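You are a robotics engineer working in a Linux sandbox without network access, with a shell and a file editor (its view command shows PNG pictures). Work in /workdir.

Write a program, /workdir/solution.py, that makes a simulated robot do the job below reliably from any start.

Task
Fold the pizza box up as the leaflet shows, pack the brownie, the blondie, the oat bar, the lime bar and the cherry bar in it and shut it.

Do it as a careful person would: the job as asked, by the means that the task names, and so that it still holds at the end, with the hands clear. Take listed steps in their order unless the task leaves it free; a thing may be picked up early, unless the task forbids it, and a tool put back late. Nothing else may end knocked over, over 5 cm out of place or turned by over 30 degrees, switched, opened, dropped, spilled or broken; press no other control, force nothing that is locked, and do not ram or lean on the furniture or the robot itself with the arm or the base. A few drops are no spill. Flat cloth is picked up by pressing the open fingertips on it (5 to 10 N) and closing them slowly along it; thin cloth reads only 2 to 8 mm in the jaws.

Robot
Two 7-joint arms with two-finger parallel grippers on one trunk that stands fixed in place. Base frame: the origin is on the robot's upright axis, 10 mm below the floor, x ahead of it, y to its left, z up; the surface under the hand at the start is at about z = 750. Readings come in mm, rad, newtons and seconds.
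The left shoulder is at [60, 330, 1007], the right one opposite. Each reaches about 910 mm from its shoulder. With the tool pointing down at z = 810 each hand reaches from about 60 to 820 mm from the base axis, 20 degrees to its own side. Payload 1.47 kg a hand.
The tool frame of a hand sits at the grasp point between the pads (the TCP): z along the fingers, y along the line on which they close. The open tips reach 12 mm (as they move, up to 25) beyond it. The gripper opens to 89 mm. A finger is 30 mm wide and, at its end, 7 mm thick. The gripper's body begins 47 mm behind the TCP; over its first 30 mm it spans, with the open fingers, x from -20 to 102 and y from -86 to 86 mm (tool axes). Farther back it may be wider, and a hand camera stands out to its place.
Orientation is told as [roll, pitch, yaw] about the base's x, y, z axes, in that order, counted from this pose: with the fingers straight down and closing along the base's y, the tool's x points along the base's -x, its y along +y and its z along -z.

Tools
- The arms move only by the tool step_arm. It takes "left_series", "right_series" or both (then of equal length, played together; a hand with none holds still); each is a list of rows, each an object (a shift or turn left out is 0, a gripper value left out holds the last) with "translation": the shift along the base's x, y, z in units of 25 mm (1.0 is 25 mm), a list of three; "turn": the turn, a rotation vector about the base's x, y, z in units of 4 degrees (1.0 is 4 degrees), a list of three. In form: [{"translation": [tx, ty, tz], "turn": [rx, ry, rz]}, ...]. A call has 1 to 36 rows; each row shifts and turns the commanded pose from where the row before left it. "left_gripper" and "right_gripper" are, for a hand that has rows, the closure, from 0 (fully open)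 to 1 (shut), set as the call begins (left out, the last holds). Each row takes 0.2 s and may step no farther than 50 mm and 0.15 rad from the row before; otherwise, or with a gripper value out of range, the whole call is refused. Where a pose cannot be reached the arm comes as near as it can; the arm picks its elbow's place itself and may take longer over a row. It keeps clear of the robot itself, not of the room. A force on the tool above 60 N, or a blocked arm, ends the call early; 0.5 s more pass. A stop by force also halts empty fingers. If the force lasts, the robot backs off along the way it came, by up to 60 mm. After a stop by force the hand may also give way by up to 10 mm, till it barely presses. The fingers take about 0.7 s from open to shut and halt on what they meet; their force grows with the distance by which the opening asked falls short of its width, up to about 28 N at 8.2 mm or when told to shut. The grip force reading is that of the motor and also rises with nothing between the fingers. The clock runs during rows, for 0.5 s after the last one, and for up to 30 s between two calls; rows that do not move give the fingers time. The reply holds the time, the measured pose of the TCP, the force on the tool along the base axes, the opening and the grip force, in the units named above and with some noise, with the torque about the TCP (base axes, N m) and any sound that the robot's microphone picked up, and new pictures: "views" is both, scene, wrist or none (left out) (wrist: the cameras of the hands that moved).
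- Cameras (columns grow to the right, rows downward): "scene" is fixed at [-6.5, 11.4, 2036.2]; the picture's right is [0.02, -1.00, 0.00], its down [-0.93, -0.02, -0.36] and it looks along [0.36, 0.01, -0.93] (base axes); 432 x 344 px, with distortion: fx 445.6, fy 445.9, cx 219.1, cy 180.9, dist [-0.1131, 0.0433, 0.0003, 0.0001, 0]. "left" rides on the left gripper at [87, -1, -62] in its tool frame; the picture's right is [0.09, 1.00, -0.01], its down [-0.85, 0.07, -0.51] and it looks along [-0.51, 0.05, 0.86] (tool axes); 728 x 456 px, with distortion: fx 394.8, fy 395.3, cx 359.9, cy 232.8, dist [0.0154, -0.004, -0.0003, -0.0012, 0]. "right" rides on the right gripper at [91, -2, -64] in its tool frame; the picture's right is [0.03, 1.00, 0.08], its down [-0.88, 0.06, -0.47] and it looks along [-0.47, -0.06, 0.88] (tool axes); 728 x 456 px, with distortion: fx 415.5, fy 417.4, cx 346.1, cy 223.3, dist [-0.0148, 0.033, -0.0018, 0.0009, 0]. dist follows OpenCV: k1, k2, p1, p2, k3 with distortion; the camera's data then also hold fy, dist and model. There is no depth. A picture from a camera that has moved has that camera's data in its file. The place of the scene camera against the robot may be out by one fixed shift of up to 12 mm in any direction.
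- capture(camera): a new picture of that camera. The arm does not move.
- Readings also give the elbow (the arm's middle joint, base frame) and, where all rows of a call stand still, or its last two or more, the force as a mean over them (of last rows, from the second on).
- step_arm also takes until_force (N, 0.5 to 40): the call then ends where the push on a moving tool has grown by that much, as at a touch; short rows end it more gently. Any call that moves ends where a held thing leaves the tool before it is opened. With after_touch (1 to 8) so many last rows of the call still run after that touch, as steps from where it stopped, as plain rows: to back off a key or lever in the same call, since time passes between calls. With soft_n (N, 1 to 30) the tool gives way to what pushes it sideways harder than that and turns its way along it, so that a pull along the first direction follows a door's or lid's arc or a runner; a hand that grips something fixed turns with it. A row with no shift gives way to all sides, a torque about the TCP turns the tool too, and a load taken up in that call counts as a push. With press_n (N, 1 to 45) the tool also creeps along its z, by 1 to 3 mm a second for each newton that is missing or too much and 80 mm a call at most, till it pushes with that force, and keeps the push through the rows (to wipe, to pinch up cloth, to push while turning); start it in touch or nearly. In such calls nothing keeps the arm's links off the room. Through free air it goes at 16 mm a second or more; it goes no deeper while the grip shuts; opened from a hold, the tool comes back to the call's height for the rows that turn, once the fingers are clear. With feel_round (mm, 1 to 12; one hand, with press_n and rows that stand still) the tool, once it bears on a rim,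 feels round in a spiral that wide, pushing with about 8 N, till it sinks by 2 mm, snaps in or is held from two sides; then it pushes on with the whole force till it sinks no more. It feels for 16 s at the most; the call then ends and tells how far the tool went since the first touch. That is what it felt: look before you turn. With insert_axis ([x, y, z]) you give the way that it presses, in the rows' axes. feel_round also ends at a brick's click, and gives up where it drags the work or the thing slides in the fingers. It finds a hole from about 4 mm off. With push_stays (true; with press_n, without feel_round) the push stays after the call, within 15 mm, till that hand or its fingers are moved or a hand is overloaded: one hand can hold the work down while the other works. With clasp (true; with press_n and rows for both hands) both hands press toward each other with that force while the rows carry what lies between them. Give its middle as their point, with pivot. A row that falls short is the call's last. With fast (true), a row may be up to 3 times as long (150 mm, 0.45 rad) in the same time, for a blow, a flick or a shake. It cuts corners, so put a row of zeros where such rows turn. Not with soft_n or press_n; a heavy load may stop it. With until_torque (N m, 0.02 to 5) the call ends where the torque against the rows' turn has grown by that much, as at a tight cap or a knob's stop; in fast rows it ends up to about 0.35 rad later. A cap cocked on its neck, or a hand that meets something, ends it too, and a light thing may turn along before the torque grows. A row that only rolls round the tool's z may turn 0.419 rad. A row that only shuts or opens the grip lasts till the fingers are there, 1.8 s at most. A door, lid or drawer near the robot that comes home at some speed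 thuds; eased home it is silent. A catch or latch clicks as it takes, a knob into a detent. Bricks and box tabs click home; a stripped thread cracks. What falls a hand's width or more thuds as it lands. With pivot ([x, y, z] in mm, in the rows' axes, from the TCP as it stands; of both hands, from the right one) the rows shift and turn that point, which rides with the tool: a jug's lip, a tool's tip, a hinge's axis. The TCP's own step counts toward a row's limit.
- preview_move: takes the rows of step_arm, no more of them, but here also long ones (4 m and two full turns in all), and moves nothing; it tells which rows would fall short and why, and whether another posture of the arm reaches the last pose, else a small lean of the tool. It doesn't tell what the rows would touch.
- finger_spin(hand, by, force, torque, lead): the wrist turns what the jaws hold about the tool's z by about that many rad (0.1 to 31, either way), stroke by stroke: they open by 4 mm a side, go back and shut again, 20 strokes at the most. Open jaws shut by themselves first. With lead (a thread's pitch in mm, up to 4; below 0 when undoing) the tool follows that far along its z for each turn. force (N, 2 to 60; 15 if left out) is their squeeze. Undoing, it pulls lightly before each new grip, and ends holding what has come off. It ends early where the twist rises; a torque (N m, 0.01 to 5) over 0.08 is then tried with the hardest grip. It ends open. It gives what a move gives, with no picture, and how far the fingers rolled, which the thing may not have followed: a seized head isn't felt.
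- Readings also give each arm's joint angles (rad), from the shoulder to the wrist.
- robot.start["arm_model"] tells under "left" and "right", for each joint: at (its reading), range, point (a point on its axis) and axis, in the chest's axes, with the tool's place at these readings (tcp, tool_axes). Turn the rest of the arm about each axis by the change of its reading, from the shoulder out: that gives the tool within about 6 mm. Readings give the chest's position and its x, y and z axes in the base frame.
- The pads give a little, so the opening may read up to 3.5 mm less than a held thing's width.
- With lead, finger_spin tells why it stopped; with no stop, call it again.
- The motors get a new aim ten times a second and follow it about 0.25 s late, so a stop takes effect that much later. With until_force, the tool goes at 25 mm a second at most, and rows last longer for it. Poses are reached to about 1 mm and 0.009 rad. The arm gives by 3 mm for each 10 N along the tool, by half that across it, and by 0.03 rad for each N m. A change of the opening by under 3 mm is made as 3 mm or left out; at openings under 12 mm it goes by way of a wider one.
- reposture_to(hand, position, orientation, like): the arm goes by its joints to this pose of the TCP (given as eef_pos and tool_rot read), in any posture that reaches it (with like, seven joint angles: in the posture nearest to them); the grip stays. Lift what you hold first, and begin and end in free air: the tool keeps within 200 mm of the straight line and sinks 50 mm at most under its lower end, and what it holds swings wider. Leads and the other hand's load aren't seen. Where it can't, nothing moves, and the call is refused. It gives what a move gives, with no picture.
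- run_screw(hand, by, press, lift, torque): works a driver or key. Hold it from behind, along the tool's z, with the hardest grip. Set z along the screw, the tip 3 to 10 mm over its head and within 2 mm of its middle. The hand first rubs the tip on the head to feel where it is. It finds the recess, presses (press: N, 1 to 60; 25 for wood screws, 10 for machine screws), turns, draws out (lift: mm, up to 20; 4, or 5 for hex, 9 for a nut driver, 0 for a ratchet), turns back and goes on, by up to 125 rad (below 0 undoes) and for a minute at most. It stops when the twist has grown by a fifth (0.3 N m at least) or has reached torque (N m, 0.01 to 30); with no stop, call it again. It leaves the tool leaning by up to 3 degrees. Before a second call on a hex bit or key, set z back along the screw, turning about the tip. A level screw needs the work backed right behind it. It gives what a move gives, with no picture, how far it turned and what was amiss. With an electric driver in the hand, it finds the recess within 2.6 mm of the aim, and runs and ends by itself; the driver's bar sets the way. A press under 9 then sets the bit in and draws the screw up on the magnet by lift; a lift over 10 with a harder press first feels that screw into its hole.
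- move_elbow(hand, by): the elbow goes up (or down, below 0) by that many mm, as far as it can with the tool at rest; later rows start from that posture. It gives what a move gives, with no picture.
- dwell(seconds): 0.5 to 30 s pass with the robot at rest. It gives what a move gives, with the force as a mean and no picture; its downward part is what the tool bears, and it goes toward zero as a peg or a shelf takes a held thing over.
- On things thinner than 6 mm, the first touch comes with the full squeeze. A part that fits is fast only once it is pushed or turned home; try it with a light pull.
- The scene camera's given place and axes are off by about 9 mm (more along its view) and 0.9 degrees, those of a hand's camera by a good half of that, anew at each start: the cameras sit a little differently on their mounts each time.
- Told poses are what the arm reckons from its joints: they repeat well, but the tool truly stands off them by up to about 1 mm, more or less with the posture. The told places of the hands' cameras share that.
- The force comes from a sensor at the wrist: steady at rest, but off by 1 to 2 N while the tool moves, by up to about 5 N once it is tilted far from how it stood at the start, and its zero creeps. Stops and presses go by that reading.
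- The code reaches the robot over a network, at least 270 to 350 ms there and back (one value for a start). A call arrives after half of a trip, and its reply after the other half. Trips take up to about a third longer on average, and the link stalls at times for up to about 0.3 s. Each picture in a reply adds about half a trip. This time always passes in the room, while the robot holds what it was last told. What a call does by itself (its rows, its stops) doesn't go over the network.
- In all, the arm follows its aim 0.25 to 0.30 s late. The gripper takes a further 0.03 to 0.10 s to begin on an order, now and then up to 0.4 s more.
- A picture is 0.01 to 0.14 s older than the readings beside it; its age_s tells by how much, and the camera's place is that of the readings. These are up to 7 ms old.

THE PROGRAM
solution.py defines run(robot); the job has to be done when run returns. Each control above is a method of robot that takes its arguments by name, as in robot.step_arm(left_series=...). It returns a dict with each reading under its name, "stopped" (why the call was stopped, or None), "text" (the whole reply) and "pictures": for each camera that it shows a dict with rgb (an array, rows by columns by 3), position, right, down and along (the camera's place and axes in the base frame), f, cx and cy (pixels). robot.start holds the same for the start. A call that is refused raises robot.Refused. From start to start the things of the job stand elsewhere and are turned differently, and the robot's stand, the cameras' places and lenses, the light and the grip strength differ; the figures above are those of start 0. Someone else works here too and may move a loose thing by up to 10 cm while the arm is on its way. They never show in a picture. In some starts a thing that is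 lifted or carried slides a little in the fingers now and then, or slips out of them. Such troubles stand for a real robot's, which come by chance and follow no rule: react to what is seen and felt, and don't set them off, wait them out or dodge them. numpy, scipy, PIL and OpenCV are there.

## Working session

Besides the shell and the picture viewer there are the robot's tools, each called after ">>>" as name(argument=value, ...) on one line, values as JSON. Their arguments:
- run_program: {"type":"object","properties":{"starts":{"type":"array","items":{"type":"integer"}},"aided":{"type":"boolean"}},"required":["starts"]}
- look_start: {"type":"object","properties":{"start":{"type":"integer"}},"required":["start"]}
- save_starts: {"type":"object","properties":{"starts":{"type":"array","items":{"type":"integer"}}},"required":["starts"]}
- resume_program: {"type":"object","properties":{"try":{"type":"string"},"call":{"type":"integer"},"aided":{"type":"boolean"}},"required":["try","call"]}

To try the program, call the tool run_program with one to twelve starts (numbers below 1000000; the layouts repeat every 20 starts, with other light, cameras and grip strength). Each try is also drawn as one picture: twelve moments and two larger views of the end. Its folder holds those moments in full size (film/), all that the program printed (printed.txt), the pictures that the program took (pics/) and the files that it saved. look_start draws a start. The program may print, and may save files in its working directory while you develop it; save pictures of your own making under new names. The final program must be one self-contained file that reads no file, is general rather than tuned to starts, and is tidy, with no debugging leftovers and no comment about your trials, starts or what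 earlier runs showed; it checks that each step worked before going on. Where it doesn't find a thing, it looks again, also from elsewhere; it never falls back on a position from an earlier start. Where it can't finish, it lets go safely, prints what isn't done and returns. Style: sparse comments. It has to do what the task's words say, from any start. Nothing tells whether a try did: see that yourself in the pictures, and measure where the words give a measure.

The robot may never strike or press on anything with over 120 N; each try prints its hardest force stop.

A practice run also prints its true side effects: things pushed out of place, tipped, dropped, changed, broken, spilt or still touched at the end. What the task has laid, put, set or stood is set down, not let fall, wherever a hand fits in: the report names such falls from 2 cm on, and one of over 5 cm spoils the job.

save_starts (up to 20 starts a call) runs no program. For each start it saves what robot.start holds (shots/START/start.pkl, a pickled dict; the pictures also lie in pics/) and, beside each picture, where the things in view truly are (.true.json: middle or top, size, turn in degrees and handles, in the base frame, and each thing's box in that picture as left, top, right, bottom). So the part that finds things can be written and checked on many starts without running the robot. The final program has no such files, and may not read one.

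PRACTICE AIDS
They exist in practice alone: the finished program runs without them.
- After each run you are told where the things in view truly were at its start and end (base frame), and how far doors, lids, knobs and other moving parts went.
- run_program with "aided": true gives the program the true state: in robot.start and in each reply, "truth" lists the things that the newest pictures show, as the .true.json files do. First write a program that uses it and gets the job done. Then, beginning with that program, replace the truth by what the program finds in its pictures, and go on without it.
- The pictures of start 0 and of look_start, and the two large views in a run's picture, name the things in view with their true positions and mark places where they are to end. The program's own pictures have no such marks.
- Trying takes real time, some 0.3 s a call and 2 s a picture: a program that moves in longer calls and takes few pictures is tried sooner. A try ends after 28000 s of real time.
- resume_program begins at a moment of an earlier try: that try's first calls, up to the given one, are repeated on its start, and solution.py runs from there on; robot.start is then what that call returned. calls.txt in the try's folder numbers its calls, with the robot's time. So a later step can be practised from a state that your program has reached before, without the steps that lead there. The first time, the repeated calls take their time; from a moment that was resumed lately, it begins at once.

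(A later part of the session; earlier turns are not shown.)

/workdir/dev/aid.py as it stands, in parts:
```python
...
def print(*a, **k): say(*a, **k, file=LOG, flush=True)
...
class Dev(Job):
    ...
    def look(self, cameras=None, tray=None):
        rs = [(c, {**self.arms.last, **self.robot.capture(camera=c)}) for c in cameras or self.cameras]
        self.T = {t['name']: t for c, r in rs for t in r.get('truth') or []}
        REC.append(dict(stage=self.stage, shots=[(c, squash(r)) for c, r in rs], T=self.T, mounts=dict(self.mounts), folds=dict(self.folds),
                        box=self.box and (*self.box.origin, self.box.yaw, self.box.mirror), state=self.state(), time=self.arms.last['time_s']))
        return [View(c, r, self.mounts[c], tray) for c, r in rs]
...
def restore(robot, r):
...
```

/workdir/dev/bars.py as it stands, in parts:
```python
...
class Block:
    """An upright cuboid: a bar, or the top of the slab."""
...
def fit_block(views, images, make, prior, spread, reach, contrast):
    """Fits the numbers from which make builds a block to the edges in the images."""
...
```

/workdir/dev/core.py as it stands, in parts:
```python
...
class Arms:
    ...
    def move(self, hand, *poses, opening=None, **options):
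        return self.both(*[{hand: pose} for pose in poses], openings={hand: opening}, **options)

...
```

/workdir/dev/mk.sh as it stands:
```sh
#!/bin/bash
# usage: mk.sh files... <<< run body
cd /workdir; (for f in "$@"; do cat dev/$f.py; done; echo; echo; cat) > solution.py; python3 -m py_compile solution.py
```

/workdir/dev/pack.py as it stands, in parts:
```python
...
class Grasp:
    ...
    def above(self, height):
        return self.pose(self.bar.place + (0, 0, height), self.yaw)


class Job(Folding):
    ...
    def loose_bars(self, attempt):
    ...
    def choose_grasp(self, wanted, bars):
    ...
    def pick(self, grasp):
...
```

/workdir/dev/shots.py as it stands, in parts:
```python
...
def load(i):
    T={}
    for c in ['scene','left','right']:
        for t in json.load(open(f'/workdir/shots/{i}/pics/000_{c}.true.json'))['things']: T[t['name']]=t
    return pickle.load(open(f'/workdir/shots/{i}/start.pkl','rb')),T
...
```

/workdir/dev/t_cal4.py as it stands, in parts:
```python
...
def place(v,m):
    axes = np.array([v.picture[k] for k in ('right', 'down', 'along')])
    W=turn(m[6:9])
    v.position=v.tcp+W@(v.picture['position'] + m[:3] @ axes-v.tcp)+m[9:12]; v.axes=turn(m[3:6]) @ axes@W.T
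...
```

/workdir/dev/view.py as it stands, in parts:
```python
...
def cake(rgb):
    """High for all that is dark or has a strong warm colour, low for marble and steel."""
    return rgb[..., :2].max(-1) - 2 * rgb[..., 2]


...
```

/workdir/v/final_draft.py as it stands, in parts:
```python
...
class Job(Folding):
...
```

```bash
cd /workdir && cat dev/core.py > solution.py && cat >> solution.py <<'EOF'


def run(robot):
    a, touches, hand = Arms(robot), 0, 'left'
    size = 39.7

    def truth():
        r = robot.capture(camera='left')
        t = r['truth']
        t = t if isinstance(t, list) else sum((v if isinstance(v, list) else [v] for v in t.values()), [])
        print([x for x in t if 'cherry' in str(x)[:60]][:1] or str(t)[:300])

    def grip(opening):
        f = a.grip(hand, opening)
        print('%.1f %.1f -> %.1f %.1f' % (a.last['time_s'], opening, a.opening(hand), f), a.last['stopped'] or '')
        return f
    for opening in size + np.arange(3.2, -9, -1.3):
        force = grip(opening)
        if force > 0.25:
            force = np.median([force, grip(opening), grip(opening)])
        touches += force > 0.45
        if force > 1.7 or touches == 3:
            break
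        grip(opening + 3.1)
    grip(size + 14)
    truth()
EOF
grep -h "grip" runs/10[3-9]*/log.txt runs/1[12]*/log.txt | sed 's/ *L[0-9].*//; s/ *grip//g' | grep : | head -150 | tr '\n' '|' | cut -c1-6000
```

```text
 3.5:0.1 0.5:1.0 -1.2:4.3| 3.5:0.4 0.5:0.8 -1.2:2.2| 3.5:0.1 0.5:2.7| 3.5:0.1 0.5:2.0| 3.5:0.1 0.5:0.0 -2.6:5.0| 3.5:0.0 0.5:1.0 -1.2:3.7| 3.5:0.1 0.5:2.6| 3.5:0.0 0.5:1.0 -1.2:5.6| 3.5:0.1 0.5:1.3 -1.2:1.7| 3.5:0.0 0.5:9.0FAILED Failure('stopped in row 7 (left hand): the held thing left the tool; the commanded pose is now the measured one') [('pack_bar', 1541), ('carry_in', 1517), ('move', 139)] []| 3.5:0.1 0.5:8.2| 3.5:0.1 0.5:1.3 -1.2:3.1| 3.5:0.0 0.5:1.0 -1.2:3.0| 3.5:0.1 0.5:1.0 -1.2:1.4| 3.5:0.1 0.5:2.4| 3.5:0.0 0.5:1.4 -1.2:4.0| 3.5:0.0 0.5:0.0 -2.6:3.9| 3.5:0.0 0.5:1.2 -1.2:2.2| 3.5:0.0 0.5:0.7 -1.2:2.8| 3.5:0.0 0.5:0.2 -2.6:5.9| 3.5:0.1 0.5:4.5| 3.5:0.1 0.5:0.9 -1.2:1.5| 3.5:0.0 0.5:2.1| 3.5:0.1 0.5:1.0 -1.2:2.6| 3.5:0.0 0.5:1.4 -1.2:2.5| 3.5:0.1 0.5:1.2 -1.2:3.4| 3.5:0.0 0.5:0.9 -1.2:1.4| 3.5:0.0 0.5:0.9 -1.2:4.3| 3.5:0.0 0.5:1.3 -1.2:2.6| 3.5:0.1 0.5:1.0 -1.2:6.6| 3.5:0.1 0.5:0.5 -1.2:3.1| 3.2:0.1 1.9:0.0 0.6:0.7 -0.7:3.1| 3.2:0.1 1.9:0.0 0.6:0.0 -0.7:0.0 -2.0:3.0| 3.2:0.1 1.9:0.0 0.6:1.6 -0.7:2.9| 3.2:0.1 1.9:0.1 0.6:1.0 -0.7:2.6| 3.2:0.0 1.9:0.6 0.6:3.0| 3.2:0.1 1.9:0.8 0.6:0.0 -0.7:1.6 -2.0:2.4| 3.2:0.0 1.9:0.0 0.6:0.1 -0.7:1.9| 3.2:0.1 1.9:1.0 0.6:1.3 -0.7:1.8| 3.2:0.0 1.9:0.7 0.6:2.9| 3.2:0.1 1.9:0.0 0.6:0.0 -0.7:2.5| 3.2:0.0 1.9:0.2 0.6:0.1 -0.7:1.2 -2.0:3.7| 3.2:0.0 1.9:0.1 0.6:1.0 -0.7:1.9| 3.2:0.0 1.9:0.1 0.6:0.2 -0.7:3.4| 3.2:0.0 1.9:1.2 0.6:1.1 -0.7:1.4| 3.2:0.3 1.9:2.4| 3.2:0.1 1.9:0.0 0.6:0.8 -0.7:2.8| 3.2:0.0 1.9:0.0 0.6:0.5 -0.7:1.2 -2.0:3.3| 3.2:0.0 1.9:0.1 0.6:0.5 -0.7:3.3| 3.2:0.1 1.9:1.0 0.6:1.3 -0.7:2.5| 3.2:0.1 1.9:0.0 0.6:3.4|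 3.2:0.0 1.9:0.1 0.6:1.5 -0.7:2.1| 3.2:0.1 1.9:0.0 0.6:0.5 -0.7:1.5 -2.0:3.3| 3.2:0.1 1.9:1.1 0.6:1.7 -0.7:3.1| 3.2:0.1 1.9:0.0 0.6:1.0 -0.7:0.1 -2.0:3.7| 3.2:0.1 1.9:0.0 0.6:0.0 -0.7:1.7 -2.0:3.7| 3.2:0.0 1.9:0.1 0.6:0.1 -0.7:2.5| 3.2:0.1 1.9:1.4 0.6:2.9| 3.2:0.1 1.9:1.6 0.6:1.1 -0.7:3.6| 3.2:0.1 1.9:0.1 0.6:1.4 -0.7:4.2| 3.2:0.0 1.9:0.0 0.6:0.0 -0.7:2.6| 3.2:0.1 1.9:1.3 0.6:1.5 -0.7:1.3| 3.2:0.0 1.9:0.7 0.6:3.4| 3.2:0.0 1.9:0.0 0.6:1.4 -0.7:6.6| 3.2:0.0 1.9:0.1 0.6:0.8 -0.7:3.6| 3.2:0.1 1.9:1.0 0.6:1.6 -0.7:2.2| 3.2:0.0 1.9:0.5 0.6:2.3| 3.2:0.1 1.9:0.0 0.6:2.0| 3.2:0.0 1.9:0.1 0.6:0.0 -0.7:3.1| 3.2:0.1 1.9:0.2 0.6:1.8| 3.2:0.0 1.9:0.0 0.6:0.1 -0.7:0.5 -2.0:2.7| 3.2:0.0 1.9:1.3 0.6:0.6 -0.7:1.2| 3.2:0.0 1.9:1.0 0.6:0.1 -0.7:2.5| 3.2:0.1 1.9:0.0 0.6:2.4| 3.2:0.1 1.9:0.1 0.6:0.2 -0.7:1.6 -2.0:3.4| 3.2:0.0 1.9:0.0 0.6:0.8 -0.7:1.6 -2.0:3.4| 3.2:0.0 1.9:0.7 0.6:1.0 -0.7:1.5| 3.2:0.0 1.9:0.1 0.6:1.9| 3.2:0.0 1.9:0.1 0.6:3.2| 3.2:0.0 1.9:0.0 0.6:0.1 -0.7:1.9| 3.2:0.0 1.9:1.9| 3.2:0.1 1.9:0.1 0.6:0.0 -0.7:1.5 -2.0:3.2| 3.2:0.0 1.9:0.0 0.6:0.0 -0.7:4.4| 3.2:0.0 1.9:1.4 0.6:4.2| 3.2:0.0 1.9:0.0 0.6:1.0 -0.7:3.8| 3.2:0.2 1.9:0.1 0.6:1.7 -0.7:4.0| 3.2:0.1 1.9:0.0 0.6:0.1 -0.7:1.8| 3.2:0.0 1.9:0.1 0.6:0.2 -0.7:1.5 -2.0:3.5| 3.2:0.1 1.9:0.2 0.6:0.1 -0.7:1.7 -2.0:3.4| 3.2:0.1 1.9:1.0 0.6:1.1 -0.7:3.0| 3.2:0.0 1.9:1.2 0.6:3.3| 3.2:0.1 1.9:0.1 0.6:1.0 -0.7:1.6 -2.0:2.0| 3.2:0.1 1.9:0.1 0.6:0.4 -0.7:1.9| 3.2:1.4 1.9:2.5| 3.2:0.1 1.9:0.1 0.6:2.8| 3.2:0.0 1.9:0.2 0.6:0.7 -0.7:1.8| 3.2:0.1 1.9:0.1 0.6:0.9 -0.7:1.5 -2.0:2.3| 3.2:0.1 1.9:0.5 0.6:1.4 -0.7:2.7| 3.2:0.1 1.9:0.0 0.6:1.0 -0.7:3.6| 3.2:0.0 1.9:0.8 0.6:2.3| 3.2:0.0 1.9:0.1 0.6:0.0 -0.7:2.0| 3.2:0.0 1.9:0.1 0.6:0.8 -0.7:1.9| 3.2:0.0 1.9:0.0 0.6:1.2 -0.7:2.0| 3.2:0.1 1.9:3.1| 3.2:0.1 1.9:0.0 0.6:0.1 -0.7:2.8| 3.2:0.1 1.9:0.8 0.6:1.4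 -0.7:3.0| 3.2:0.0 1.9:0.1 0.6:1.7 -0.7:4.2| 3.2:0.1 1.9:0.0 0.6:0.8 -0.7:4.3| 3.2:0.2 1.9:1.3 0.6:2.9| 3.2:0.0 1.9:0.0 0.6:0.8 -0.7:3.6FAILED Failure('stopped in row 9 (right hand): the held thing left the tool; the commanded pose is now the measured one') [('pack_bar', 1586), ('carry_in', 1565), ('move', 139)] []| 3.2:0.0 1.9:0.0 0.6:0.0 -0.7:3.3| 3.2:0.0 1.9:0.9 0.6:0.2 -0.7:1.2 -2.0:1.9FAILED Failure('stopped in row 9 (right hand): the held thing left the tool; the commanded pose is now the measured one') [('pack_bar', 1586), ('carry_in', 1565), ('move', 139)] []| 3.2:0.2 1.9:1.0 0.6:1.1 -0.7:0.5| 3.2:0.0 1.9:1.4 0.6:3.7| 3.2:0.0 1.9:0.0 0.6:0.0 -0.7:2.6| 3.2:0.1 1.9:0.1 0.6:1.2 -0.7:3.8| 3.2:0.1 1.9:0.5 0.6:0.6 -0.7:1.1| 3.2:0.1 1.9:0.0 0.6:1.4 -0.7:4.0| 3.2:0.1 1.9:0.8 0.6:0.9 -0.7:2.4| 3.2:0.0 1.9:0.0 0.6:0.8 -0.7:2.8| 3.2:0.2 1.9:0.1 0.6:0.9 -0.7:3.1| 3.2:0.0 1.9:0.6 0.6:3.6| 3.2:0.0 1.9:0.1 0.6:0.1 -0.7:2.4| 3.2:0.1 1.9:0.2 0.6:1.6 -0.7:4.3| 3.2:0.0 1.9:0.1 0.6:0.7 -0.7:0.1 -2.0:1.0 -3.3:1.9| 3.2:0.1 1.9:0.6 0.6:1.0 -0.7:1.3| 3.2:0.1 1.9:0.2 0.6:1.2 -0.7:4.2| 3.2:0.0 1.9:1.9| 3.2:0.0 1.9:0.1 0.6:1.4 -0.7:3.1| 3.2:0.1 1.9:0.0 0.6:1.1 -0.7:0.9 -2.0:2.7| 3.2:0.0 1.9:0.7 0.6:1.8| 3.2:0.0 1.9:1.9| 3.2:0.0 1.9:0.1 0.6:1.0 -0.7:3.8| 3.2:0.0 1.9:0.1 0.6:0.9 -0.7:3.3| 3.2:0.8 1.9:1.4 0.6:2.3| 3.2:0.1 1.9:0.1 0.6:0.5 -0.7:2.6| 3.2:1.0 1.9:2.9| 3.2:0.0 1.9:0.0 0.6:1.1 -0.7:2.6| 3.2:0.0 1.9:0.0 0.6:0.7 -0.7:3.7| 3.2:0.4 1.9:0.3 0.6:0.4 -0.7:3.1| 3.2:0.3 1.9:0.0 0.6:0.2 -0.7:2.6| 3.2:0.0 1.9:1.3 0.6:2.0| 3.2:0.1 1.9:0.8 0.6:2.9| 3.2:0.0 1.9:0.0 0.6:0.7 -0.7:1.7 -2.0:3.8| 3.2:0.1 1.9:0.1 0.6:0.1 -0.7:1.8| 3.2:0.0 1.9:0.0 0.6:0.6 -0.7:3.0| 3.2:0.1 1.9:1.0 0.6:1.1 -0.7:1.3FAILED Failure('stopped in row 6 (left hand): the held thing left the tool; the commanded pose is now the measured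 one') [('pack_bar', 1621), ('carry_in', 1600), ('move', 139)] []| 3.2:0.0 1.9:1.3 0.6:0.9 -0.7:0.1 -2.0:2.1| 3.2:0.1 1.9:1.1 0.6:2.9| 3.2:0.0 1.9:0.0 0.6:0.0 -0.7:2.5|
```

>>> resume_program(try="137_start130", call=488, aided=true)

```text
start 130: the program ran to its end; ended at 1049 s after 19 calls; force stops 0; side effects: the hand isn't clear of cherry bar; picture: runs/143_start130/film.png
truly, at the start (base frame, mm): pizza box middle [452.0, 169.0, 745.0], turned -22.0 degrees; brownie middle [708.0, -21.0, 766.0], turned 16.0 degrees; pizza box inside top [452.0, 171.0, 747.0], turned -22.0 degrees; blondie middle [700.0, -113.0, 767.0], turned 23.0 degrees; oat bar middle [707.0, 160.0, 767.0], turned 1.0 degrees; lime bar middle [691.0, -182.0, 767.0], turned -70.0 degrees; cherry bar middle [689.0, 66.0, 767.0], turned -95.0 degrees; juicer base middle [601.0, -645.0, 801.0], turned -90.0 degrees; drip dish middle [412.0, -579.0, 752.0], turned -35.0 degrees; juice beaker middle [453.0, -803.0, 777.0], turned -88.0 degrees; pizza box left side middle [349.0, 210.0, 745.0], turned to 0.0 degrees (shut 90.0, open 0.0); pizza box left front ear middle [306.0, 101.0, 745.0], turned to -0.0 degrees (shut 90.0, open 0.0); pizza box front wall middle [409.0, 62.0, 745.0], turned to -0.0 degrees (shut 90.0, open 0.0); pizza box wall top middle [399.0, 36.0, 745.0], turned to -0.0 degrees (shut 90.0, open 0.0); spindle block middle [612.0, -811.0, 758.0], turned -61.0 degrees; pizza box inner wall middle [389.0, 11.0, 745.0], turned to 0.0 degrees (shut 90.0, open 0.0)
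truly, at the end (base frame, mm): pizza box middle [452.0, 13.0, 745.0], turned 10.0 degrees; brownie middle [703.0, -76.0, 766.0], turned 15.0 degrees; pizza box inside top [452.0, 14.0, 747.0], turned 10.0 degrees; blondie middle [481.0, 23.0, 757.0], turned -81.0 degrees; oat bar middle [428.0, -38.0, 757.0], turned 10.0 degrees; lime bar middle [420.0, 12.0, 758.0], turned -80.0 degrees; cherry bar middle [688.0, 65.0, 767.0], turned -96.0 degrees; marble slab middle [698.0, -13.0, 750.0], turned 91.0 degrees; pizza box right side middle [537.0, 27.0, 769.0], turned to 91.3 degrees (shut 90.0, open 0.0); box leaflet middle [860.0, 89.0, 876.0], turned -86.0 degrees; pizza box right back ear middle [496.0, 107.0, 769.0], turned to 95.3 degrees (shut 90.0, open 0.0); pizza box inner wall middle [466.0, -71.0, 769.0], turned to 85.3 degrees (shut 90.0, open 0.0); pizza box wall top middle [467.0, -75.0, 793.0], turned to 93.8 degrees (shut 90.0, open 0.0); pizza box front wall middle [467.0, -78.0, 769.0], turned to 89.4 degrees (shut 90.0, open 0.0); pizza box back wall middle [432.0, 126.0, 749.0], turned to 10.1 degrees (shut 90.0, open 0.0); pizza box right lid wing middle [492.0, 244.0, 793.0], turned to 100.3 degrees (shut 90.0, open 0.0)
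truly, parts that move: pizza box left side turns from 90 (shut) to 0 (open) degrees: 0 at the start, 0 to 0 on the way, 0 at the end; pizza box left front ear turns from 90 (shut) to 0 (open) degrees: -0 at the start, -0 to -0 on the way, -0 at the end; pizza box front wall turns from 90 (shut) to 0 (open) degrees: -0 at the start, -0 to 89.4 on the way, 89.4 at the end; pizza box wall top turns from 90 (shut) to 0 (open) degrees: -0 at the start, -0 to 93.8 on the way, 93.8 at the end; pizza box inner wall turns from 90 (shut) to 0 (open) degrees: 0 at the start, 0 to 85.3 on the way, 85.3 at the end; pizza box right side turns from 90 (shut) to 0 (open) degrees: 91.3 at the start, 91.3 to 91.3 on the way, 91.3 at the end; pizza box right back ear turns from 90 (shut) to 0 (open) degrees: 95.3 at the start, 95.3 to 95.3 on the way, 95.3 at the end; pizza box back wall turns from 90 (shut) to 0 (open) degrees: 10.1 at the start, 10.1 to 10.1 on the way, 10.1 at the end
1026.6 42.9 -> 42.9 0.1 
1028.2 46.0 -> 46.1 0.1 
1029.5 41.6 -> 42.0 0.0 
1030.6 44.7 -> 44.7 0.0 
1031.9 40.3 -> 40.3 0.8 
1033.0 40.3 -> 40.3 0.6 
1034.1 40.3 -> 40.3 1.1 
1035.7 43.4 -> 43.2 0.1 
1040.3 39.0 -> 39.1 0.3 
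1041.3 39.0 -> 39.1 0.8 
1042.4 39.0 -> 39.1 0.6 
1043.5 42.1 -> 42.0 0.1 
1044.8 37.7 -> 38.3 0.5 
1046.1 37.7 -> 38.3 0.9 
1047.2 37.7 -> 38.3 1.4 
1048.7 53.7 -> 53.1 0.1 
[{'name': 'cherry bar', 'centre': [688.0, 65.0, 767.0], 'size': [41.0, 41.0, 22.0], 'yaw': -96.0, 'tilt': 0, 'foot_top_z': [756.0, 778.0]}]
```

```bash
cd /workdir; cat dev/res.sh dev/mka.sh dev/st.py dev/at_120.txt; ls dev/*.py | tr '\n' ' '; ls -d runs/11[2-9]* runs/12[0-6]* | tr '\n' ' '
```

```text
#!/bin/bash
# usage: res.sh RUN look first [last] (0 survey 1 crease_sides 2 sides 3 ears 4 crease_front 5 lock 6 crease_wings 7 back 8 flap 9 wings 10-14 bars 15 shut)
cd /workdir
(python3 dev/st.py $1 $2; echo "def run(robot): dev_run(restore(robot, STATE), $3, ${4:-99})") | dev/mka.sh
#!/bin/bash
cd /workdir; dev/mk.sh core model view see bars spot scene fold pack main dbg aid
# usage: st.py run index -> STATE literal on stdout; the call number of that look on stderr
import sys,pickle,re,numpy as np
np.set_printoptions(legacy='1.25')
r=pickle.load(open(f'/workdir/runs/{sys.argv[1]}/rec.pkl','rb'))[int(sys.argv[2])]
print('STATE =',repr(dict(state=r['state'],folds=r['folds'],box=r['box'],mounts={c:m.tolist() for c,m in r['mounts'].items()})))
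L=open(f'/workdir/runs/{sys.argv[1]}/calls.txt').read().split('\n')
print(r['stage'],r['time'],[l[:70] for l in L if (m:=re.search(r'([\d.]+) ?s',l)) and abs(float(m[1])-r['time'])<1.3],file=sys.stderr)
def run(robot):
    j = restore(robot, STATE); a = j.arms
    z = j.box.origin[2]
    j.look(); j.box = true_frame(j.T, z); say(angles(j.T))
    j.folds.update({'near side': 92, 'far side': 92, 'front': 90, 'top': 90, 'inner': 90, 'near wing': 5, 'far wing': 5,
                    'near back ear': 95, 'far back ear': 95, 'near front ear': 95, 'far front ear': 95})
    dev_run(j, 6, 9, 3)
dev/aid.py dev/bars.py dev/base.py dev/core.py dev/dbg.py dev/ed.py dev/exp.py dev/final.py dev/final_113.py dev/final_127.py dev/final_136.py dev/fitk.py dev/fold.py dev/inside.py dev/joints.py dev/lab.py dev/main.py dev/model.py dev/mont.py dev/old_fold.py dev/old_fold10.py dev/old_fold2.py dev/old_fold3.py dev/old_fold4.py dev/old_fold5.py dev/old_fold6.py dev/old_fold7.py dev/old_fold8.py dev/old_fold9.py dev/old_pack.py dev/old_pack2.py dev/old_pack3.py dev/old_pack4.py dev/old_scene.py dev/old_see.py dev/old_see2.py dev/old_view.py dev/pack.py dev/pics.py dev/rect.py dev/scene.py dev/see.py dev/shots.py dev/show.py dev/spot.py dev/st.py dev/t_acc.py dev/t_cal.py dev/t_cal2.py dev/t_cal3.py dev/t_cal4.py dev/t_cal5.py dev/t_ear.py dev/t_ear2.py dev/t_edge.py dev/t_elbow.py dev/t_foot.py dev/t_g2.py dev/t_gauge.py dev/t_gl.py dev/t_grip.py dev/t_hoist.py dev/t_hover.py dev/t_in.py dev/t_in2.py dev/t_in3.py dev/t_in4.py dev/t_loose.py dev/t_loose2.py dev/t_place.py dev/t_track.py dev/t_up.py dev/unaided.py dev/view.py runs/112_start13 runs/112_start21 runs/112_start32 runs/112_start42 runs/112_start5 runs/112_start59 runs/113_start100 runs/113_start101 runs/113_start102 runs/113_start103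 runs/113_start104 runs/113_start105 runs/113_start106 runs/113_start107 runs/114_start101 runs/114_start104 runs/114_start106 runs/115_start106 runs/116_start104 runs/117_start106 runs/118_start104 runs/119_start104 runs/120_start104 runs/121_start104 runs/122_start104 runs/123_start104 runs/124_start104 runs/125_start12 runs/125_start21 runs/125_start32 runs/125_start5 runs/126_start21 runs/126_start32 
```

```bash
cd /workdir && cat dev/aid.py; cat dev/t_grip.py | head -50; cat runs/103*/printed.txt runs/104*/printed.txt | cut -c1-900 | head -40; for r in 125_start5 125_start21 125_start12; do python3 - <<EOF
import pickle
R=pickle.load(open('runs/$r/rec.pkl','rb'))
print([(i,r['stage'],round(r['time'])) for i,r in enumerate(R) if 'pack' in str(r['stage'])][:2])
EOF
done
```

```text
import pickle, traceback
REC = []
say = print
LOG = open('log.txt', 'w')
def print(*a, **k): say(*a, **k, file=LOG, flush=True)
def squash(r):
    r = {k: v for k, v in r.items() if k not in ('text', 'arm_model')}
    r['pictures'] = {c: dict(p, rgb=cv2.imencode('.png', p['rgb'])[1]) for c, p in r['pictures'].items()}
    return r

HEARD = []
class Spy:
    def __init__(self, robot): self.r = robot
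    def __getattr__(self, k):
        f = getattr(self.r, k)
        if k not in ('step_arm', 'dwell', 'reposture_to'): return f
        def g(**kw):
            r = f(**kw); HEARD.extend(l for l in r['text'].split('\n') if 'heard' in l)
            if r['left_elbow'][1] > 368: HEARD.append('ELBOW %d' % r['left_elbow'][1])
            return r
        return g

class Dev(Job):
    def __init__(self, robot): super().__init__(Spy(robot))
    cheat = False; stage = ''; T = {}; quiet = ()
    def look(self, cameras=None, tray=None):
        rs = [(c, {**self.arms.last, **self.robot.capture(camera=c)}) for c in cameras or self.cameras]
        self.T = {t['name']: t for c, r in rs for t in r.get('truth') or []}
        REC.append(dict(stage=self.stage, shots=[(c, squash(r)) for c, r in rs], T=self.T, mounts=dict(self.mounts), folds=dict(self.folds),
                        box=self.box and (*self.box.origin, self.box.yaw, self.box.mirror), state=self.state(), time=self.arms.last['time_s']))
        return [View(c, r, self.mounts[c], tray) for c, r in rs]
    def state(self):
        f = lambda F: F and (*F.origin, F.yaw, F.mirror)
        b = lambda B: B and (*B.place, B.frame.yaw, tuple(B.size))
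        return dict(goal=f(self.goal), leaflet=f(self.leaflet), slab=b(self.slab), packed=[b(x) for x in self.packed], cameras=self.cameras, springy=self.springy)
    def locate(self, *free, **kw):
        before, folds = self.box, dict(self.folds)
        try: out = super().locate(*free, **kw)
        except Failure: print('  L%d lost %.2f' % (len(REC) - 1, self.match)); raise
        finally: REC[-1]['free'] = free
        G = true_frame(self.T, self.box.origin[2])
        print('  L%d t=%.0f ok %.2f' % (len(REC) - 1, self.arms.last['time_s'], self.match), 'moved %.1f' % apart(before, self.box),
              G and 'err %s %.1f' % (G.local(self.box.origin)[:2], self.box.yaw - G.yaw), self.changes(), *['%s:%.0f' % (''.join(w[0] for w in n.split()), self.folds[n]) for n in free + ('lid',) * ('back' in free) + ('back',) * ('lid' in free)])
        self.seen = dict(self.folds)
        if self.cheat:
            self.folds = folds
            if G and apart(G, self.box) > 3: self.box = G
        return out
    def truly(self, *names):
        print('  seen', {n: round(self.seen[n], 1) for n in names})
        return [self.told[dict(back='bw', lid='lid')[n]] for n in names]
    told = {}
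    def changes(self):
        now = {s: self.T['pizza box ' + n]['now'] for n, s in SHORT.items() if 'pizza box ' + n in self.T}
        new = {s: v for s, v in now.items() if abs(v - self.told.get(s, 0)) > 1.5}
        self.told = {**self.told, **new}
        return ' '.join('%s=%.0f' % kv for kv in new.items())
    def note(self, tag, look=False, bar=None):
        a, F = self.arms, self.box
        if look: self.look()
        elif bar is None and not tag.startswith(('grip', 'reach')) and 'truth' in self.robot.start: self.T = truth(self.robot, [self.front if tag in ('nudged', 'raised', 'over', 'low', 'home', 'latched', 'half', 'in', 'gape 6', 'away') else self.rear])
        if bar is not None:
            T = [t for n, t in self.T.items() if not n.startswith('pizza')]
            t = min(T, key=lambda t: np.linalg.norm(bar.place[:2] - t['centre'][:2])) if T else None
            print(' ', tag, F.local(bar.place), 'q %.2f' % bar.quality, t and (t['name'], bar.place[:2] - t['centre'][:2], round(wrap(bar.frame.yaw - t['yaw'], 90)), bar.size[::2] - t['size'][::2]))
        elif tag == 'nudged' and self.T: G = true_frame(self.T); print('  nudged', G and (G.local(F.origin)[:2], round(F.yaw - G.yaw, 1)))
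        elif tag.startswith('grip'): print('  ', tag, end='')
        else: print(' ', tag, *['%s F%s' % (F.local(a.tip(h)), np.int32(np.round(a.force(h) @ F.axes))) for h in (self.front, self.rear) if F.local(a.tip(h))[2] < 85 or np.linalg.norm(a.force(h)) > 2.5], self.changes(), HEARD[:] or ''); HEARD.clear()

def dev_run(job, first=0, last=99, tries=None):
    for title, step in STEPS[first:last + 1]:
        for attempt in range(tries or ATTEMPTS):
            job.stage = step; print(step, attempt or '')
            try:
                if attempt: job.recover(attempt)
                job.make_room()
                getattr(job, step)(attempt)
                if step == 'survey' and job.T:
                    G = true_frame(job.T); print('  err', G.local(job.box.origin), job.cameras, 'slab', job.slab.place, job.slab.size, round(job.slab.quality, 2), 'goal', job.goal.origin, job.goal.yaw, 'leaflet', job.leaflet.origin[0], job.leaflet.yaw)
                break
            except Exception as e:
                say('FAILED', step, attempt, repr(e)[:110]); print('FAILED', repr(e)[:150], [(f.name, f.lineno) for f in traceback.extract_tb(e.__traceback__)][1:-2], [l[:400] for l in job.arms.last['text'].split('\n') if 'reach' in l]); job.note('failed', True)
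                if not isinstance(e, (Failure, job.robot.Refused)): attempt = 99; break
        else: attempt = 99
        if attempt == 99: say('GAVE UP'); job.withdraw(); break
    else: say('DONE')
    pickle.dump(REC, open('rec.pkl', 'wb'))


def restore(robot, r):
    j = Dev(robot); a = j.arms; s = r['state']
    a.aim = {h: a.aim[h] - a.give(h, a.force(h)) for h in HANDS}
    j.mounts = {c: vec(*m, 0, 0)[:8] for c, m in r['mounts'].items()}; j.folds = dict(r['folds']); j.box = Frame(*r['box'])
    j.front, j.rear = HANDS[::-j.box.mirror]; a.level = j.box.origin[2]
    j.springy = s.get('springy', ())
    j.goal, j.leaflet, j.slab, j.cameras = Frame(*s.get('goal', r['box'])), Frame(*s['leaflet']), Block(*s['slab']), s['cameras']
    for b in s['packed']: j.count_in(Block(*b))
    return j

exec(open('/workdir/dev/lab.py').read())
for p in sorted(glob.glob('/workdir/runs/10[02-9]_start*')):
    if not os.path.exists(p+'/rec.pkl'): continue
    out=[]
    for i,r in enumerate(recs(p)):
        if r['stage']!='pack_bar': continue
        s=r['shots'][0][1]
        for h in HANDS:
            if 25<s[h+'_opening']<50 and s[h+'_grasp_force']>.5:
                T=[t for n,t in r['T'].items() if n in NAMES]
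                t=min(T,key=lambda t:np.linalg.norm(np.array(t['centre'])-s[h+'_eef_pos']))
                o=HANDS[h=='left']
                out.append('%s %s w%.1f/%.1f o%.1f f%.1f'%(t['name'][:5],h[0],*t['size'][:2],s[h+'_opening'],s[h+'_grasp_force']))
                fo=s[o+'_grasp_force']
    if out: print(p[14:],'%.0f'%fo,' | '.join(out))
Traceback (most recent call last):
  File "solution.py", line 1713, in run
    f = a.grip(h, w + d); out.append('%.1f/%.2f' % (a.opening(h) - w, f))
  File "solution.py", line 143, in grip
    self.move(hand, self.aim[hand], opening=opening)
    ~~~~~~~~~^^^^^^^^^^^^^^^^^^^^^^^^^^^^^^^^^^^^^^^
  File "solution.py", line 139, in move
    return self.both(*[{hand: pose} for pose in poses], openings={hand: opening}, **options)
           ~~~~~~~~~^^^^^^^^^^^^^^^^^^^^^^^^^^^^^^^^^^^^^^^^^^^^^^^^^^^^^^^^^^^^^^^^^^^^^^^^
  File "solution.py", line 173, in both
    return self.play(paths, openings, **options)
           ~~~~~~~~~^^^^^^^^^^^^^^^^^^^^^^^^^^^^
  File "solution.py", line 135, in play
    raise Failure(self.last['stopped'] or 'a pose is out of reach')
<run_path>.Failure: stopped in row 1 (left hand): the held thing left the tool; the commanded pose is now the measured one
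[(26, 'pack_bar', 809), (27, 'pack_bar', 825)]
[(33, 'pack_bar', 909), (34, 'pack_bar', 924)]
[(24, 'pack_bar', 775), (25, 'pack_bar', 790)]
```

```bash
cd /workdir && cat > dev/t_dent.txt <<'EOF'
class Lab(Dev):
    def width(self, g):
        views = Job.look(self, [g.hand])
        b = g.bar
        make = lambda x, y, yaw, p, q: Block(x, y, b.place[2], yaw, (p, q, self.t['size'][2]))
        return fit_block(views, [cake(v.rgb) for v in views], make, (*b.place[:2], g.yaw, b.size[0], b.size[0] - 1), (10, 10, 10, 5, 8), 5, 15).size[1]
    def squeeze(self, g):
        a, h = self.arms, g.hand
        self.t = t = min([t for n, t in self.T.items() if n.endswith(('bar', 'ie'))], key=lambda t: np.linalg.norm(g.bar.place[:2] - t['centre'][:2]))
        w = t['size'][0]; w0 = self.width(g); out = []
        for seq in PROTOCOL:
            s = ''
            for d in seq:
                t0 = a.last['time_s']; a.grip(h, w - d); f = a.grip(h, w - d)
                s += '%g:%.1f/%.1f%s ' % (d, w - a.opening(h), f, '!' * (a.last['time_s'] - t0 > 3.4))
            a.grip(h, w + 12)
            out.append(s + '[%.1f]' % (w0 - self.width(g)))
        say(t['name'], h, w, 'est %.1f/%.1f' % (g.bar.size[0], w0), ' '.join(out))
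        a.move(h, g.above(40), g.above(150))
def run(robot):
    j = restore(robot, STATE); j.__class__ = Lab
    bars = j.loose_bars(0)
    for b in bars:
        g = j.choose_grasp([b], bars)
        if g: j.pick(g)
EOF
(python3 dev/st.py 125_start5 26; echo "PROTOCOL = [(d,) for d in (3, 3, 5, 5, 7, 7, 9, 9)]"; cat dev/t_dent.txt) | dev/mka.sh
```

```text
pack_bar 809.1 ['366 809.1 s reposture_to', '367 809.5 s capture', '368 810.0 s capture']
```

>>> resume_program(try="125_start5", call=366, aided=true)

```text
start 5: the program ran to its end; ended at 1075 s after 209 calls; force stops 0; side effects: none; picture: runs/144_start5/film.png
truly, at the start (base frame, mm): pizza box middle [408.0, -58.0, 739.0], turned 2.0 degrees; brownie middle [610.0, 66.0, 762.0], turned 61.0 degrees; pizza box inside top [408.0, -56.0, 741.0], turned 2.0 degrees; blondie middle [625.0, 136.0, 761.0], turned -109.0 degrees; oat bar middle [617.0, -12.0, 762.0], turned 44.0 degrees; lime bar middle [610.0, -92.0, 761.0], turned -44.0 degrees; cherry bar middle [609.0, -167.0, 761.0], turned 113.0 degrees; pizza box right front ear middle [522.0, -172.0, 739.0], turned to -0.0 degrees (shut 90.0, open 0.0); pizza box inner wall middle [413.0, -228.0, 739.0], turned to 0.0 degrees (shut 90.0, open 0.0); pizza box lid middle [402.0, 169.0, 739.0], turned to 0.0 degrees (shut 90.0, open 0.0); pizza box wall top middle [412.0, -201.0, 739.0], turned to -0.0 degrees (shut 90.0, open 0.0); pizza box right lid wing middle [503.0, 174.0, 739.0], turned to 0.0 degrees (shut 90.0, open 0.0); pizza box front wall middle [411.0, -173.0, 739.0], turned to -0.0 degrees (shut 90.0, open 0.0); pizza box back wall middle [405.0, 58.0, 739.0], turned to -0.0 degrees (shut 90.0, open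 0.0); pizza box lid flap middle [399.0, 274.0, 739.0], turned to 0.0 degrees (shut 90.0, open 0.0); pizza box right back ear middle [515.0, 61.0, 739.0], turned to 0.0 degrees (shut 90.0, open 0.0)
truly, at the end (base frame, mm): pizza box middle [395.0, -58.0, 739.0], turned 2.0 degrees; brownie middle [610.0, 65.0, 762.0], turned 61.0 degrees; pizza box inside top [395.0, -56.0, 741.0], turned 2.0 degrees; blondie middle [626.0, 136.0, 761.0], turned -109.0 degrees; oat bar middle [618.0, -12.0, 762.0], turned 44.0 degrees; lime bar middle [611.0, -92.0, 761.0], turned -44.0 degrees; cherry bar middle [609.0, -167.0, 761.0], turned 113.0 degrees; marble slab middle [617.0, -17.0, 744.0], turned -91.0 degrees; pizza box right side middle [481.0, -55.0, 763.0], turned to 91.5 degrees (shut 90.0, open 0.0); box leaflet middle [803.0, -53.0, 870.0], turned -94.0 degrees; pizza box right front ear middle [455.0, -144.0, 762.0], turned to 89.6 degrees (shut 90.0, open 0.0); pizza box right back ear middle [452.0, 29.0, 762.0], turned to 96.7 degrees (shut 90.0, open 0.0); pizza box wall top middle [398.0, -146.0, 787.0], turned to 94.7 degrees (shut 90.0, open 0.0); pizza box inner wall middle [398.0, -143.0, 763.0], turned to 84.4 degrees (shut 90.0, open 0.0); pizza box front wall middle [399.0, -150.0, 763.0], turned to 89.4 degrees (shut 90.0, open 0.0); pizza box back wall middle [392.0, 57.0, 743.0], turned to 9.5 degrees (shut 90.0, open 0.0)
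truly, parts that move: pizza box right front ear turns from 90 (shut) to 0 (open) degrees: -0 at the start, -0 to 89.6 on the way, 89.6 at the end; pizza box inner wall turns from 90 (shut) to 0 (open) degrees: 0 at the start, 0 to 84.4 on the way, 84.4 at the end; pizza box lid turns from 90 (shut) to 0 (open) degrees: 0 at the start, -1 to 23.6 on the way, 4.7 at the end; pizza box wall top turns from 90 (shut) to 0 (open) degrees: -0 at the start, -0 to 94.8 on the way, 94.7 at the end; pizza box right lid wing turns from 90 (shut) to 0 (open) degrees: 0 at the start, 0 to 171.8 on the way, 100.8 at the end; pizza box front wall turns from 90 (shut) to 0 (open) degrees: -0 at the start, -0 to 89.5 on the way, 89.4 at the end; pizza box back wall turns from 90 (shut) to 0 (open) degrees: -0 at the start, -0.1 to 90.8 on the way, 9.5 at the end; pizza box lid flap turns from 90 (shut) to 0 (open) degrees: 0 at the start, 0 to 93.8 on the way, 51.8 at the end
oat bar right 41.0 est 39.0/37.7 3:0.5/5.8 [-0.7] 3:0.5/5.7 [-0.8] 5:0.9/10.6 [-0.9] 5:1.6/12.5 [-0.0] 7:1.6/16.1! [-1.0] 7:1.6/16.5! [-0.1] 9:1.9/21.4 [-0.2] 9:1.9/23.9! [-0.8]
brownie left 43.0 est 40.0/39.4 3:2.5/0.7 [-0.0] 3:3.9/1.2 [-0.1] 5:4.2/1.8 [0.4] 5:4.2/2.0 [0.2] 7:6.3/3.3 [0.2] 7:5.9/2.8 [0.2] 9:7.0/4.4 [0.2] 9:7.3/5.2 [0.1]
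cherry bar right 47.0 est 45.4/45.0 3:1.8/1.7 [-0.0] 3:2.1/2.6 [0.0] 5:3.5/4.4 [-0.0] 5:3.1/3.9! [0.1] 7:4.2/8.2! [-0.1] 7:4.2/8.2 [-0.0] 9:6.2/9.8! [1.9] 9:6.2/9.2! [1.8]
blondie left 46.0 est 44.9/44.5 3:0.8/4.1 [0.2] 3:0.8/5.5 [0.0] 5:1.5/10.1 [0.7] 5:1.5/10.3! [-0.0] 7:2.1/15.7! [0.6] 7:2.1/15.6! [0.3] 9:2.5/20.9! [0.1] 9:2.5/21.6! [0.5]
lime bar right 47.0 est 45.5/45.2 3:1.8/4.0 [0.4] 3:1.8/2.8! [0.5] 5:2.5/7.4! [0.5] 5:2.5/7.9! [0.5] 7:3.1/12.8! [0.5] 7:3.1/12.2! [0.4] 9:3.5/16.1! [0.5] 9:3.5/15.8! [0.5]
```

```bash
cd /workdir
python3 - <<'EOF'
import re,glob,numpy as np,collections
D=collections.defaultdict(list)
for f in glob.glob('/workdir/runs/1[012]*/log.txt'):
    if int(f.split('/')[3].split('_')[0])<105: continue
    for m in re.finditer(r"hover .*?q ([\d.]+) \('([a-z ]+)', array\(\[(.*?)\]\), (-?\d+), array\(\[(.*?)\]\)",open(f).read()):
        if float(m[1])>.5: D[m[2]].append(float(m[5].split(',')[0]))
for k,v in D.items(): print(k,len(v),np.round([np.mean(v),np.std(v),min(v),max(v)],1))
EOF
(python3 dev/st.py 125_start21 33; echo "PROTOCOL = [(1, 4.1), (2, 5.1), (3, 6.1), (5, 8.1), (6.5, 9.6), (12,)]"; cat dev/t_dent.txt) | dev/mka.sh
```

```text
blondie 37 [-0.9  0.4 -1.8  0.2]
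lime bar 36 [-1.2  0.6 -2.4  0.1]
cherry bar 40 [-1.3  0.5 -2.1 -0.2]
brownie 38 [-2.8  0.6 -3.8 -1.6]
oat bar 39 [-2.9  0.6 -4.4 -1.9]pack_bar 909.0 ['432 909.0 s reposture_to', '433 909.4 s capture', '434 909.9 s capture', '435 910.3 s capture']
```

>>> resume_program(try="125_start21", call=432, aided=true)

```text
start 21: the program ran to its end; ended at 1178 s after 219 calls; force stops 0; side effects: none; picture: runs/145_start21/film.png
truly, at the start (base frame, mm): pizza box middle [460.0, -171.0, 744.0], turned 29.0 degrees; brownie middle [628.0, -67.0, 766.0], turned 58.0 degrees; pizza box inside top [459.0, -169.0, 745.0], turned 29.0 degrees; blondie middle [602.0, 72.0, 765.0], turned 26.0 degrees; oat bar middle [655.0, -141.0, 765.0], turned 152.0 degrees; lime bar middle [612.0, 2.0, 766.0], turned 169.0 degrees; cherry bar middle [575.0, 146.0, 766.0], turned 109.0 degrees; pizza box right lid wing middle [438.0, 79.0, 744.0], turned to 0.0 degrees (shut 90.0, open 0.0); pizza box lid flap middle [300.0, 121.0, 744.0], turned to 0.0 degrees (shut 90.0, open 0.0); pizza box lid middle [351.0, 28.0, 744.0], turned to 0.0 degrees (shut 90.0, open 0.0); pizza box left side middle [362.0, -224.0, 744.0], turned to 0.0 degrees (shut 90.0, open 0.0); pizza box back wall middle [404.0, -69.0, 744.0], turned to -0.0 degrees (shut 90.0, open 0.0); pizza box right back ear middle [501.0, -17.0, 744.0], turned to 0.0 degrees (shut 90.0, open 0.0); pizza box front wall middle [515.0, -272.0, 744.0], turned to -0.0 degrees (shut 90.0, open 0.0); pizza box left back ear middle [307.0, -123.0, 744.0], turned to 0.0 degrees (shut 90.0, open 0.0); pizza box left front ear middle [419.0, -327.0, 744.0], turned to -0.0 degrees (shut 90.0, open 0.0)
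truly, at the end (base frame, mm): pizza box middle [374.0, -120.0, 744.0], turned 3.0 degrees; brownie middle [628.0, -67.0, 766.0], turned 58.0 degrees; pizza box inside top [374.0, -118.0, 745.0], turned 3.0 degrees; blondie middle [602.0, 72.0, 765.0], turned 26.0 degrees; oat bar middle [655.0, -141.0, 765.0], turned 151.0 degrees; lime bar middle [613.0, 2.0, 766.0], turned 169.0 degrees; cherry bar middle [575.0, 146.0, 766.0], turned 109.0 degrees; box leaflet middle [826.0, -82.0, 875.0], turned -84.0 degrees; marble slab middle [614.0, 9.0, 749.0], turned -76.0 degrees; pizza box right side middle [460.0, -115.0, 768.0], turned to 91.6 degrees (shut 90.0, open 0.0); pizza box right back ear middle [428.0, -30.0, 767.0], turned to 94.5 degrees (shut 90.0, open 0.0); pizza box wall top middle [379.0, -208.0, 792.0], turned to 94.5 degrees (shut 90.0, open 0.0); pizza box inner wall middle [379.0, -205.0, 768.0], turned to 84.6 degrees (shut 90.0, open 0.0); pizza box front wall middle [379.0, -212.0, 768.0], turned to 89.4 degrees (shut 90.0, open 0.0); pizza box right lid wing middle [439.0, 106.0, 791.0], turned to 100.7 degrees (shut 90.0, open 0.0); pizza box back wall middle [367.0, -5.0, 748.0], turned to 9.3 degrees (shut 90.0, open 0.0)
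truly, parts that move: pizza box right lid wing turns from 90 (shut) to 0 (open) degrees: 0 at the start, 0 to 172 on the way, 100.7 at the end; pizza box lid flap turns from 90 (shut) to 0 (open) degrees: 0 at the start, 0 to 91.6 on the way, 50.3 at the end; pizza box lid turns from 90 (shut) to 0 (open) degrees: 0 at the start, -0.6 to 24.8 on the way, 4.5 at the end; pizza box left side turns from 90 (shut) to 0 (open) degrees: 0 at the start, 0 to 161.4 on the way, 91.1 at the end; pizza box back wall turns from 90 (shut) to 0 (open) degrees: -0 at the start, -0.2 to 9.3 on the way, 9.3 at the end; pizza box right back ear turns from 90 (shut) to 0 (open) degrees: 0 at the start, -78.9 to 169.5 on the way, 94.5 at the end; pizza box front wall turns from 90 (shut) to 0 (open) degrees: -0 at the start, -0.2 to 91.3 on the way, 89.4 at the end; pizza box left back ear turns from 90 (shut) to 0 (open) degrees: 0 at the start, -78.9 to 172 on the way, 98.2 at the end
cherry bar left 46.0 est 44.0/42.9 1:0.8/1.1 4.1:2.0/4.8 [-0.2] 2:1.2/2.0 5.1:2.4/6.8 [-0.1] 3:1.6/2.6 6.1:2.8/9.7 [-0.2] 5:2.4/6.8 8.1:3.2/13.8 [-0.1] 6.5:2.8/9.9 9.6:3.2/14.2 [-0.2] 12:4.8/16.5 [1.2]
brownie right 45.0 est 42.7/42.0 1:0.6/0.7! 4.1:3.0/1.3 [-0.0] 2:1.8/0.6 5.1:3.8/1.9 [-0.2] 3:2.6/0.9 6.1:5.4/3.4 [-0.0] 5:4.2/2.6 8.1:6.6/4.6 [0.3] 6.5:5.4/3.4 9.6:7.0/5.6 [0.1] 12:8.1/8.1 [0.1]
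blondie left 45.0 est 43.7/43.0 1:0.2/1.0 4.1:2.2/5.4 [0.2] 2:1.4/2.8 5.1:2.2/7.6 [0.1] 3:1.4/3.1 6.1:2.6/10.3 [-0.1] 5:2.2/7.0 8.1:3.0/13.7 [0.4] 6.5:2.6/9.1 9.6:4.2/14.8 [1.0] 12:5.8/17.4 [2.8]
lime bar right 46.0 est 44.7/43.5 1:0.4/1.1! 4.1:1.6/7.2 [0.1] 2:0.8/2.9 5.1:1.6/7.7 [0.2] 3:1.2/4.5 6.1:2.0/11.1 [0.1] 5:1.6/7.3 8.1:2.4/14.5 [0.1] 6.5:2.0/10.3 9.6:2.4/16.2 [0.2] 12:2.8/23.3 [0.2]
oat bar right 47.0 est 44.4/43.7 1:0.2/1.2 4.1:1.4/6.8 [-0.5] 2:0.6/2.8 5.1:1.8/7.5 [0.3] 3:1.0/4.9 6.1:1.8/10.5 [-0.3] 5:1.8/7.9 8.1:2.6/16.2 [-0.3] 6.5:2.2/10.9 9.6:2.6/16.8 [-0.2] 12:3.8/23.5! [0.9]
```

```bash
cd /workdir && cat dev/core.py > solution.py && cat >> solution.py <<'EOF'


def run(robot):
    a, h, w = Arms(robot), 'left', 41
    for d in (3.5, 3, 2.5, 2.2, 2, 2, 1.8, 1.5, 1.2, 1, 0.7, 0.4, 2, 1.5, 1, 0.7):
        s = ''
        for e in (d, 5.6):
            t0 = a.last['time_s']; f = [a.grip(h, w - e), a.grip(h, w - e)]
            s += '%g:%.1f/%.1f,%.1f%s ' % (e, w - a.opening(h), *f, '!' * (a.last['time_s'] - t0 > 3.4))
        a.grip(h, w + 12)
        print(s)
    a.move(h, a.aim[h] + (0, 0, 80, 0, 0, 0))
EOF
```

```text
(no output)
```

>>> resume_program(try="137_start130", call=488)

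```text
start 130: the program ran to its end; ended at 1127 s after 83 calls; force stops 0; side effects: cherry bar broken; picture: runs/146_start130/film.png
truly, at the start (base frame, mm): pizza box middle [452.0, 169.0, 745.0], turned -22.0 degrees; brownie middle [708.0, -21.0, 766.0], turned 16.0 degrees; pizza box inside top [452.0, 171.0, 747.0], turned -22.0 degrees; blondie middle [700.0, -113.0, 767.0], turned 23.0 degrees; oat bar middle [707.0, 160.0, 767.0], turned 1.0 degrees; lime bar middle [691.0, -182.0, 767.0], turned -70.0 degrees; cherry bar middle [689.0, 66.0, 767.0], turned -95.0 degrees; juicer base middle [601.0, -645.0, 801.0], turned -90.0 degrees; drip dish middle [412.0, -579.0, 752.0], turned -35.0 degrees; juice beaker middle [453.0, -803.0, 777.0], turned -88.0 degrees; pizza box left side middle [349.0, 210.0, 745.0], turned to 0.0 degrees (shut 90.0, open 0.0); pizza box left front ear middle [306.0, 101.0, 745.0], turned to -0.0 degrees (shut 90.0, open 0.0); pizza box front wall middle [409.0, 62.0, 745.0], turned to -0.0 degrees (shut 90.0, open 0.0); pizza box wall top middle [399.0, 36.0, 745.0], turned to -0.0 degrees (shut 90.0, open 0.0); spindle block middle [612.0, -811.0, 758.0], turned -61.0 degrees; pizza box inner wall middle [389.0, 11.0, 745.0], turned to 0.0 degrees (shut 90.0, open 0.0)
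truly, at the end (base frame, mm): pizza box middle [452.0, 13.0, 745.0], turned 10.0 degrees; brownie middle [703.0, -76.0, 766.0], turned 15.0 degrees; pizza box inside top [452.0, 14.0, 747.0], turned 10.0 degrees; blondie middle [481.0, 23.0, 757.0], turned -81.0 degrees; oat bar middle [428.0, -38.0, 757.0], turned 10.0 degrees; lime bar middle [420.0, 12.0, 758.0], turned -80.0 degrees; cherry bar middle [688.0, 65.0, 767.0], turned -96.0 degrees; marble slab middle [698.0, -13.0, 750.0], turned 91.0 degrees; box leaflet middle [860.0, 89.0, 876.0], turned -86.0 degrees; pizza box right side middle [537.0, 27.0, 769.0], turned to 91.3 degrees (shut 90.0, open 0.0); pizza box right back ear middle [496.0, 107.0, 769.0], turned to 95.3 degrees (shut 90.0, open 0.0); pizza box wall top middle [467.0, -75.0, 793.0], turned to 93.8 degrees (shut 90.0, open 0.0); pizza box right lid wing middle [492.0, 244.0, 793.0], turned to 100.3 degrees (shut 90.0, open 0.0); pizza box inner wall middle [466.0, -71.0, 769.0], turned to 85.3 degrees (shut 90.0, open 0.0); pizza box front wall middle [467.0, -78.0, 769.0], turned to 89.4 degrees (shut 90.0, open 0.0); pizza box back wall middle [432.0, 126.0, 749.0], turned to 10.1 degrees (shut 90.0, open 0.0)
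truly, parts that move: pizza box left side turns from 90 (shut) to 0 (open) degrees: 0 at the start, 0 to 0 on the way, 0 at the end; pizza box left front ear turns from 90 (shut) to 0 (open) degrees: -0 at the start, -0 to -0 on the way, -0 at the end; pizza box front wall turns from 90 (shut) to 0 (open) degrees: -0 at the start, -0 to 89.4 on the way, 89.4 at the end; pizza box wall top turns from 90 (shut) to 0 (open) degrees: -0 at the start, -0 to 93.8 on the way, 93.8 at the end; pizza box inner wall turns from 90 (shut) to 0 (open) degrees: 0 at the start, 0 to 85.3 on the way, 85.3 at the end; pizza box right side turns from 90 (shut) to 0 (open) degrees: 91.3 at the start, 91.3 to 91.3 on the way, 91.3 at the end; pizza box right back ear turns from 90 (shut) to 0 (open) degrees: 95.3 at the start, 95.3 to 95.3 on the way, 95.3 at the end; pizza box back wall turns from 90 (shut) to 0 (open) degrees: 10.1 at the start, 10.1 to 10.1 on the way, 10.1 at the end
3.5:3.3/11.6,0.1! 5.6:5.3/2.1,2.2 
3:2.7/0.2,0.1 5.6:5.0/1.3,1.7 
2.5:2.1/0.0,0.1 5.6:5.0/0.6,0.5 
2.2:1.9/0.1,0.0 5.6:5.3/1.2,1.3 
2:2.7/0.1,0.1 5.6:5.0/0.5,0.8 
2:2.1/0.0,0.2 5.6:4.5/1.1,0.9 
1.8:1.9/0.1,0.0 5.6:5.3/0.9,1.6 
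1.5:1.3/0.1,0.0 5.6:5.0/1.2,0.8 
1.2:1.0/0.1,0.1 5.6:5.3/1.4,1.2 
1:1.3/0.2,0.1 5.6:5.0/1.4,1.0 
0.7:1.0/0.1,0.2 5.6:5.9/0.5,0.2! 
0.4:0.7/0.1,0.0 5.6:5.9/0.2,0.1 
2:1.9/0.1,0.1 5.6:5.9/0.1,0.0 
1.5:1.9/0.1,0.0 5.6:5.9/0.1,0.0 
1:0.7/0.0,0.1 5.6:5.9/0.0,0.1 
0.7:0.7/0.2,0.0 5.6:5.9/0.0,0.0
```

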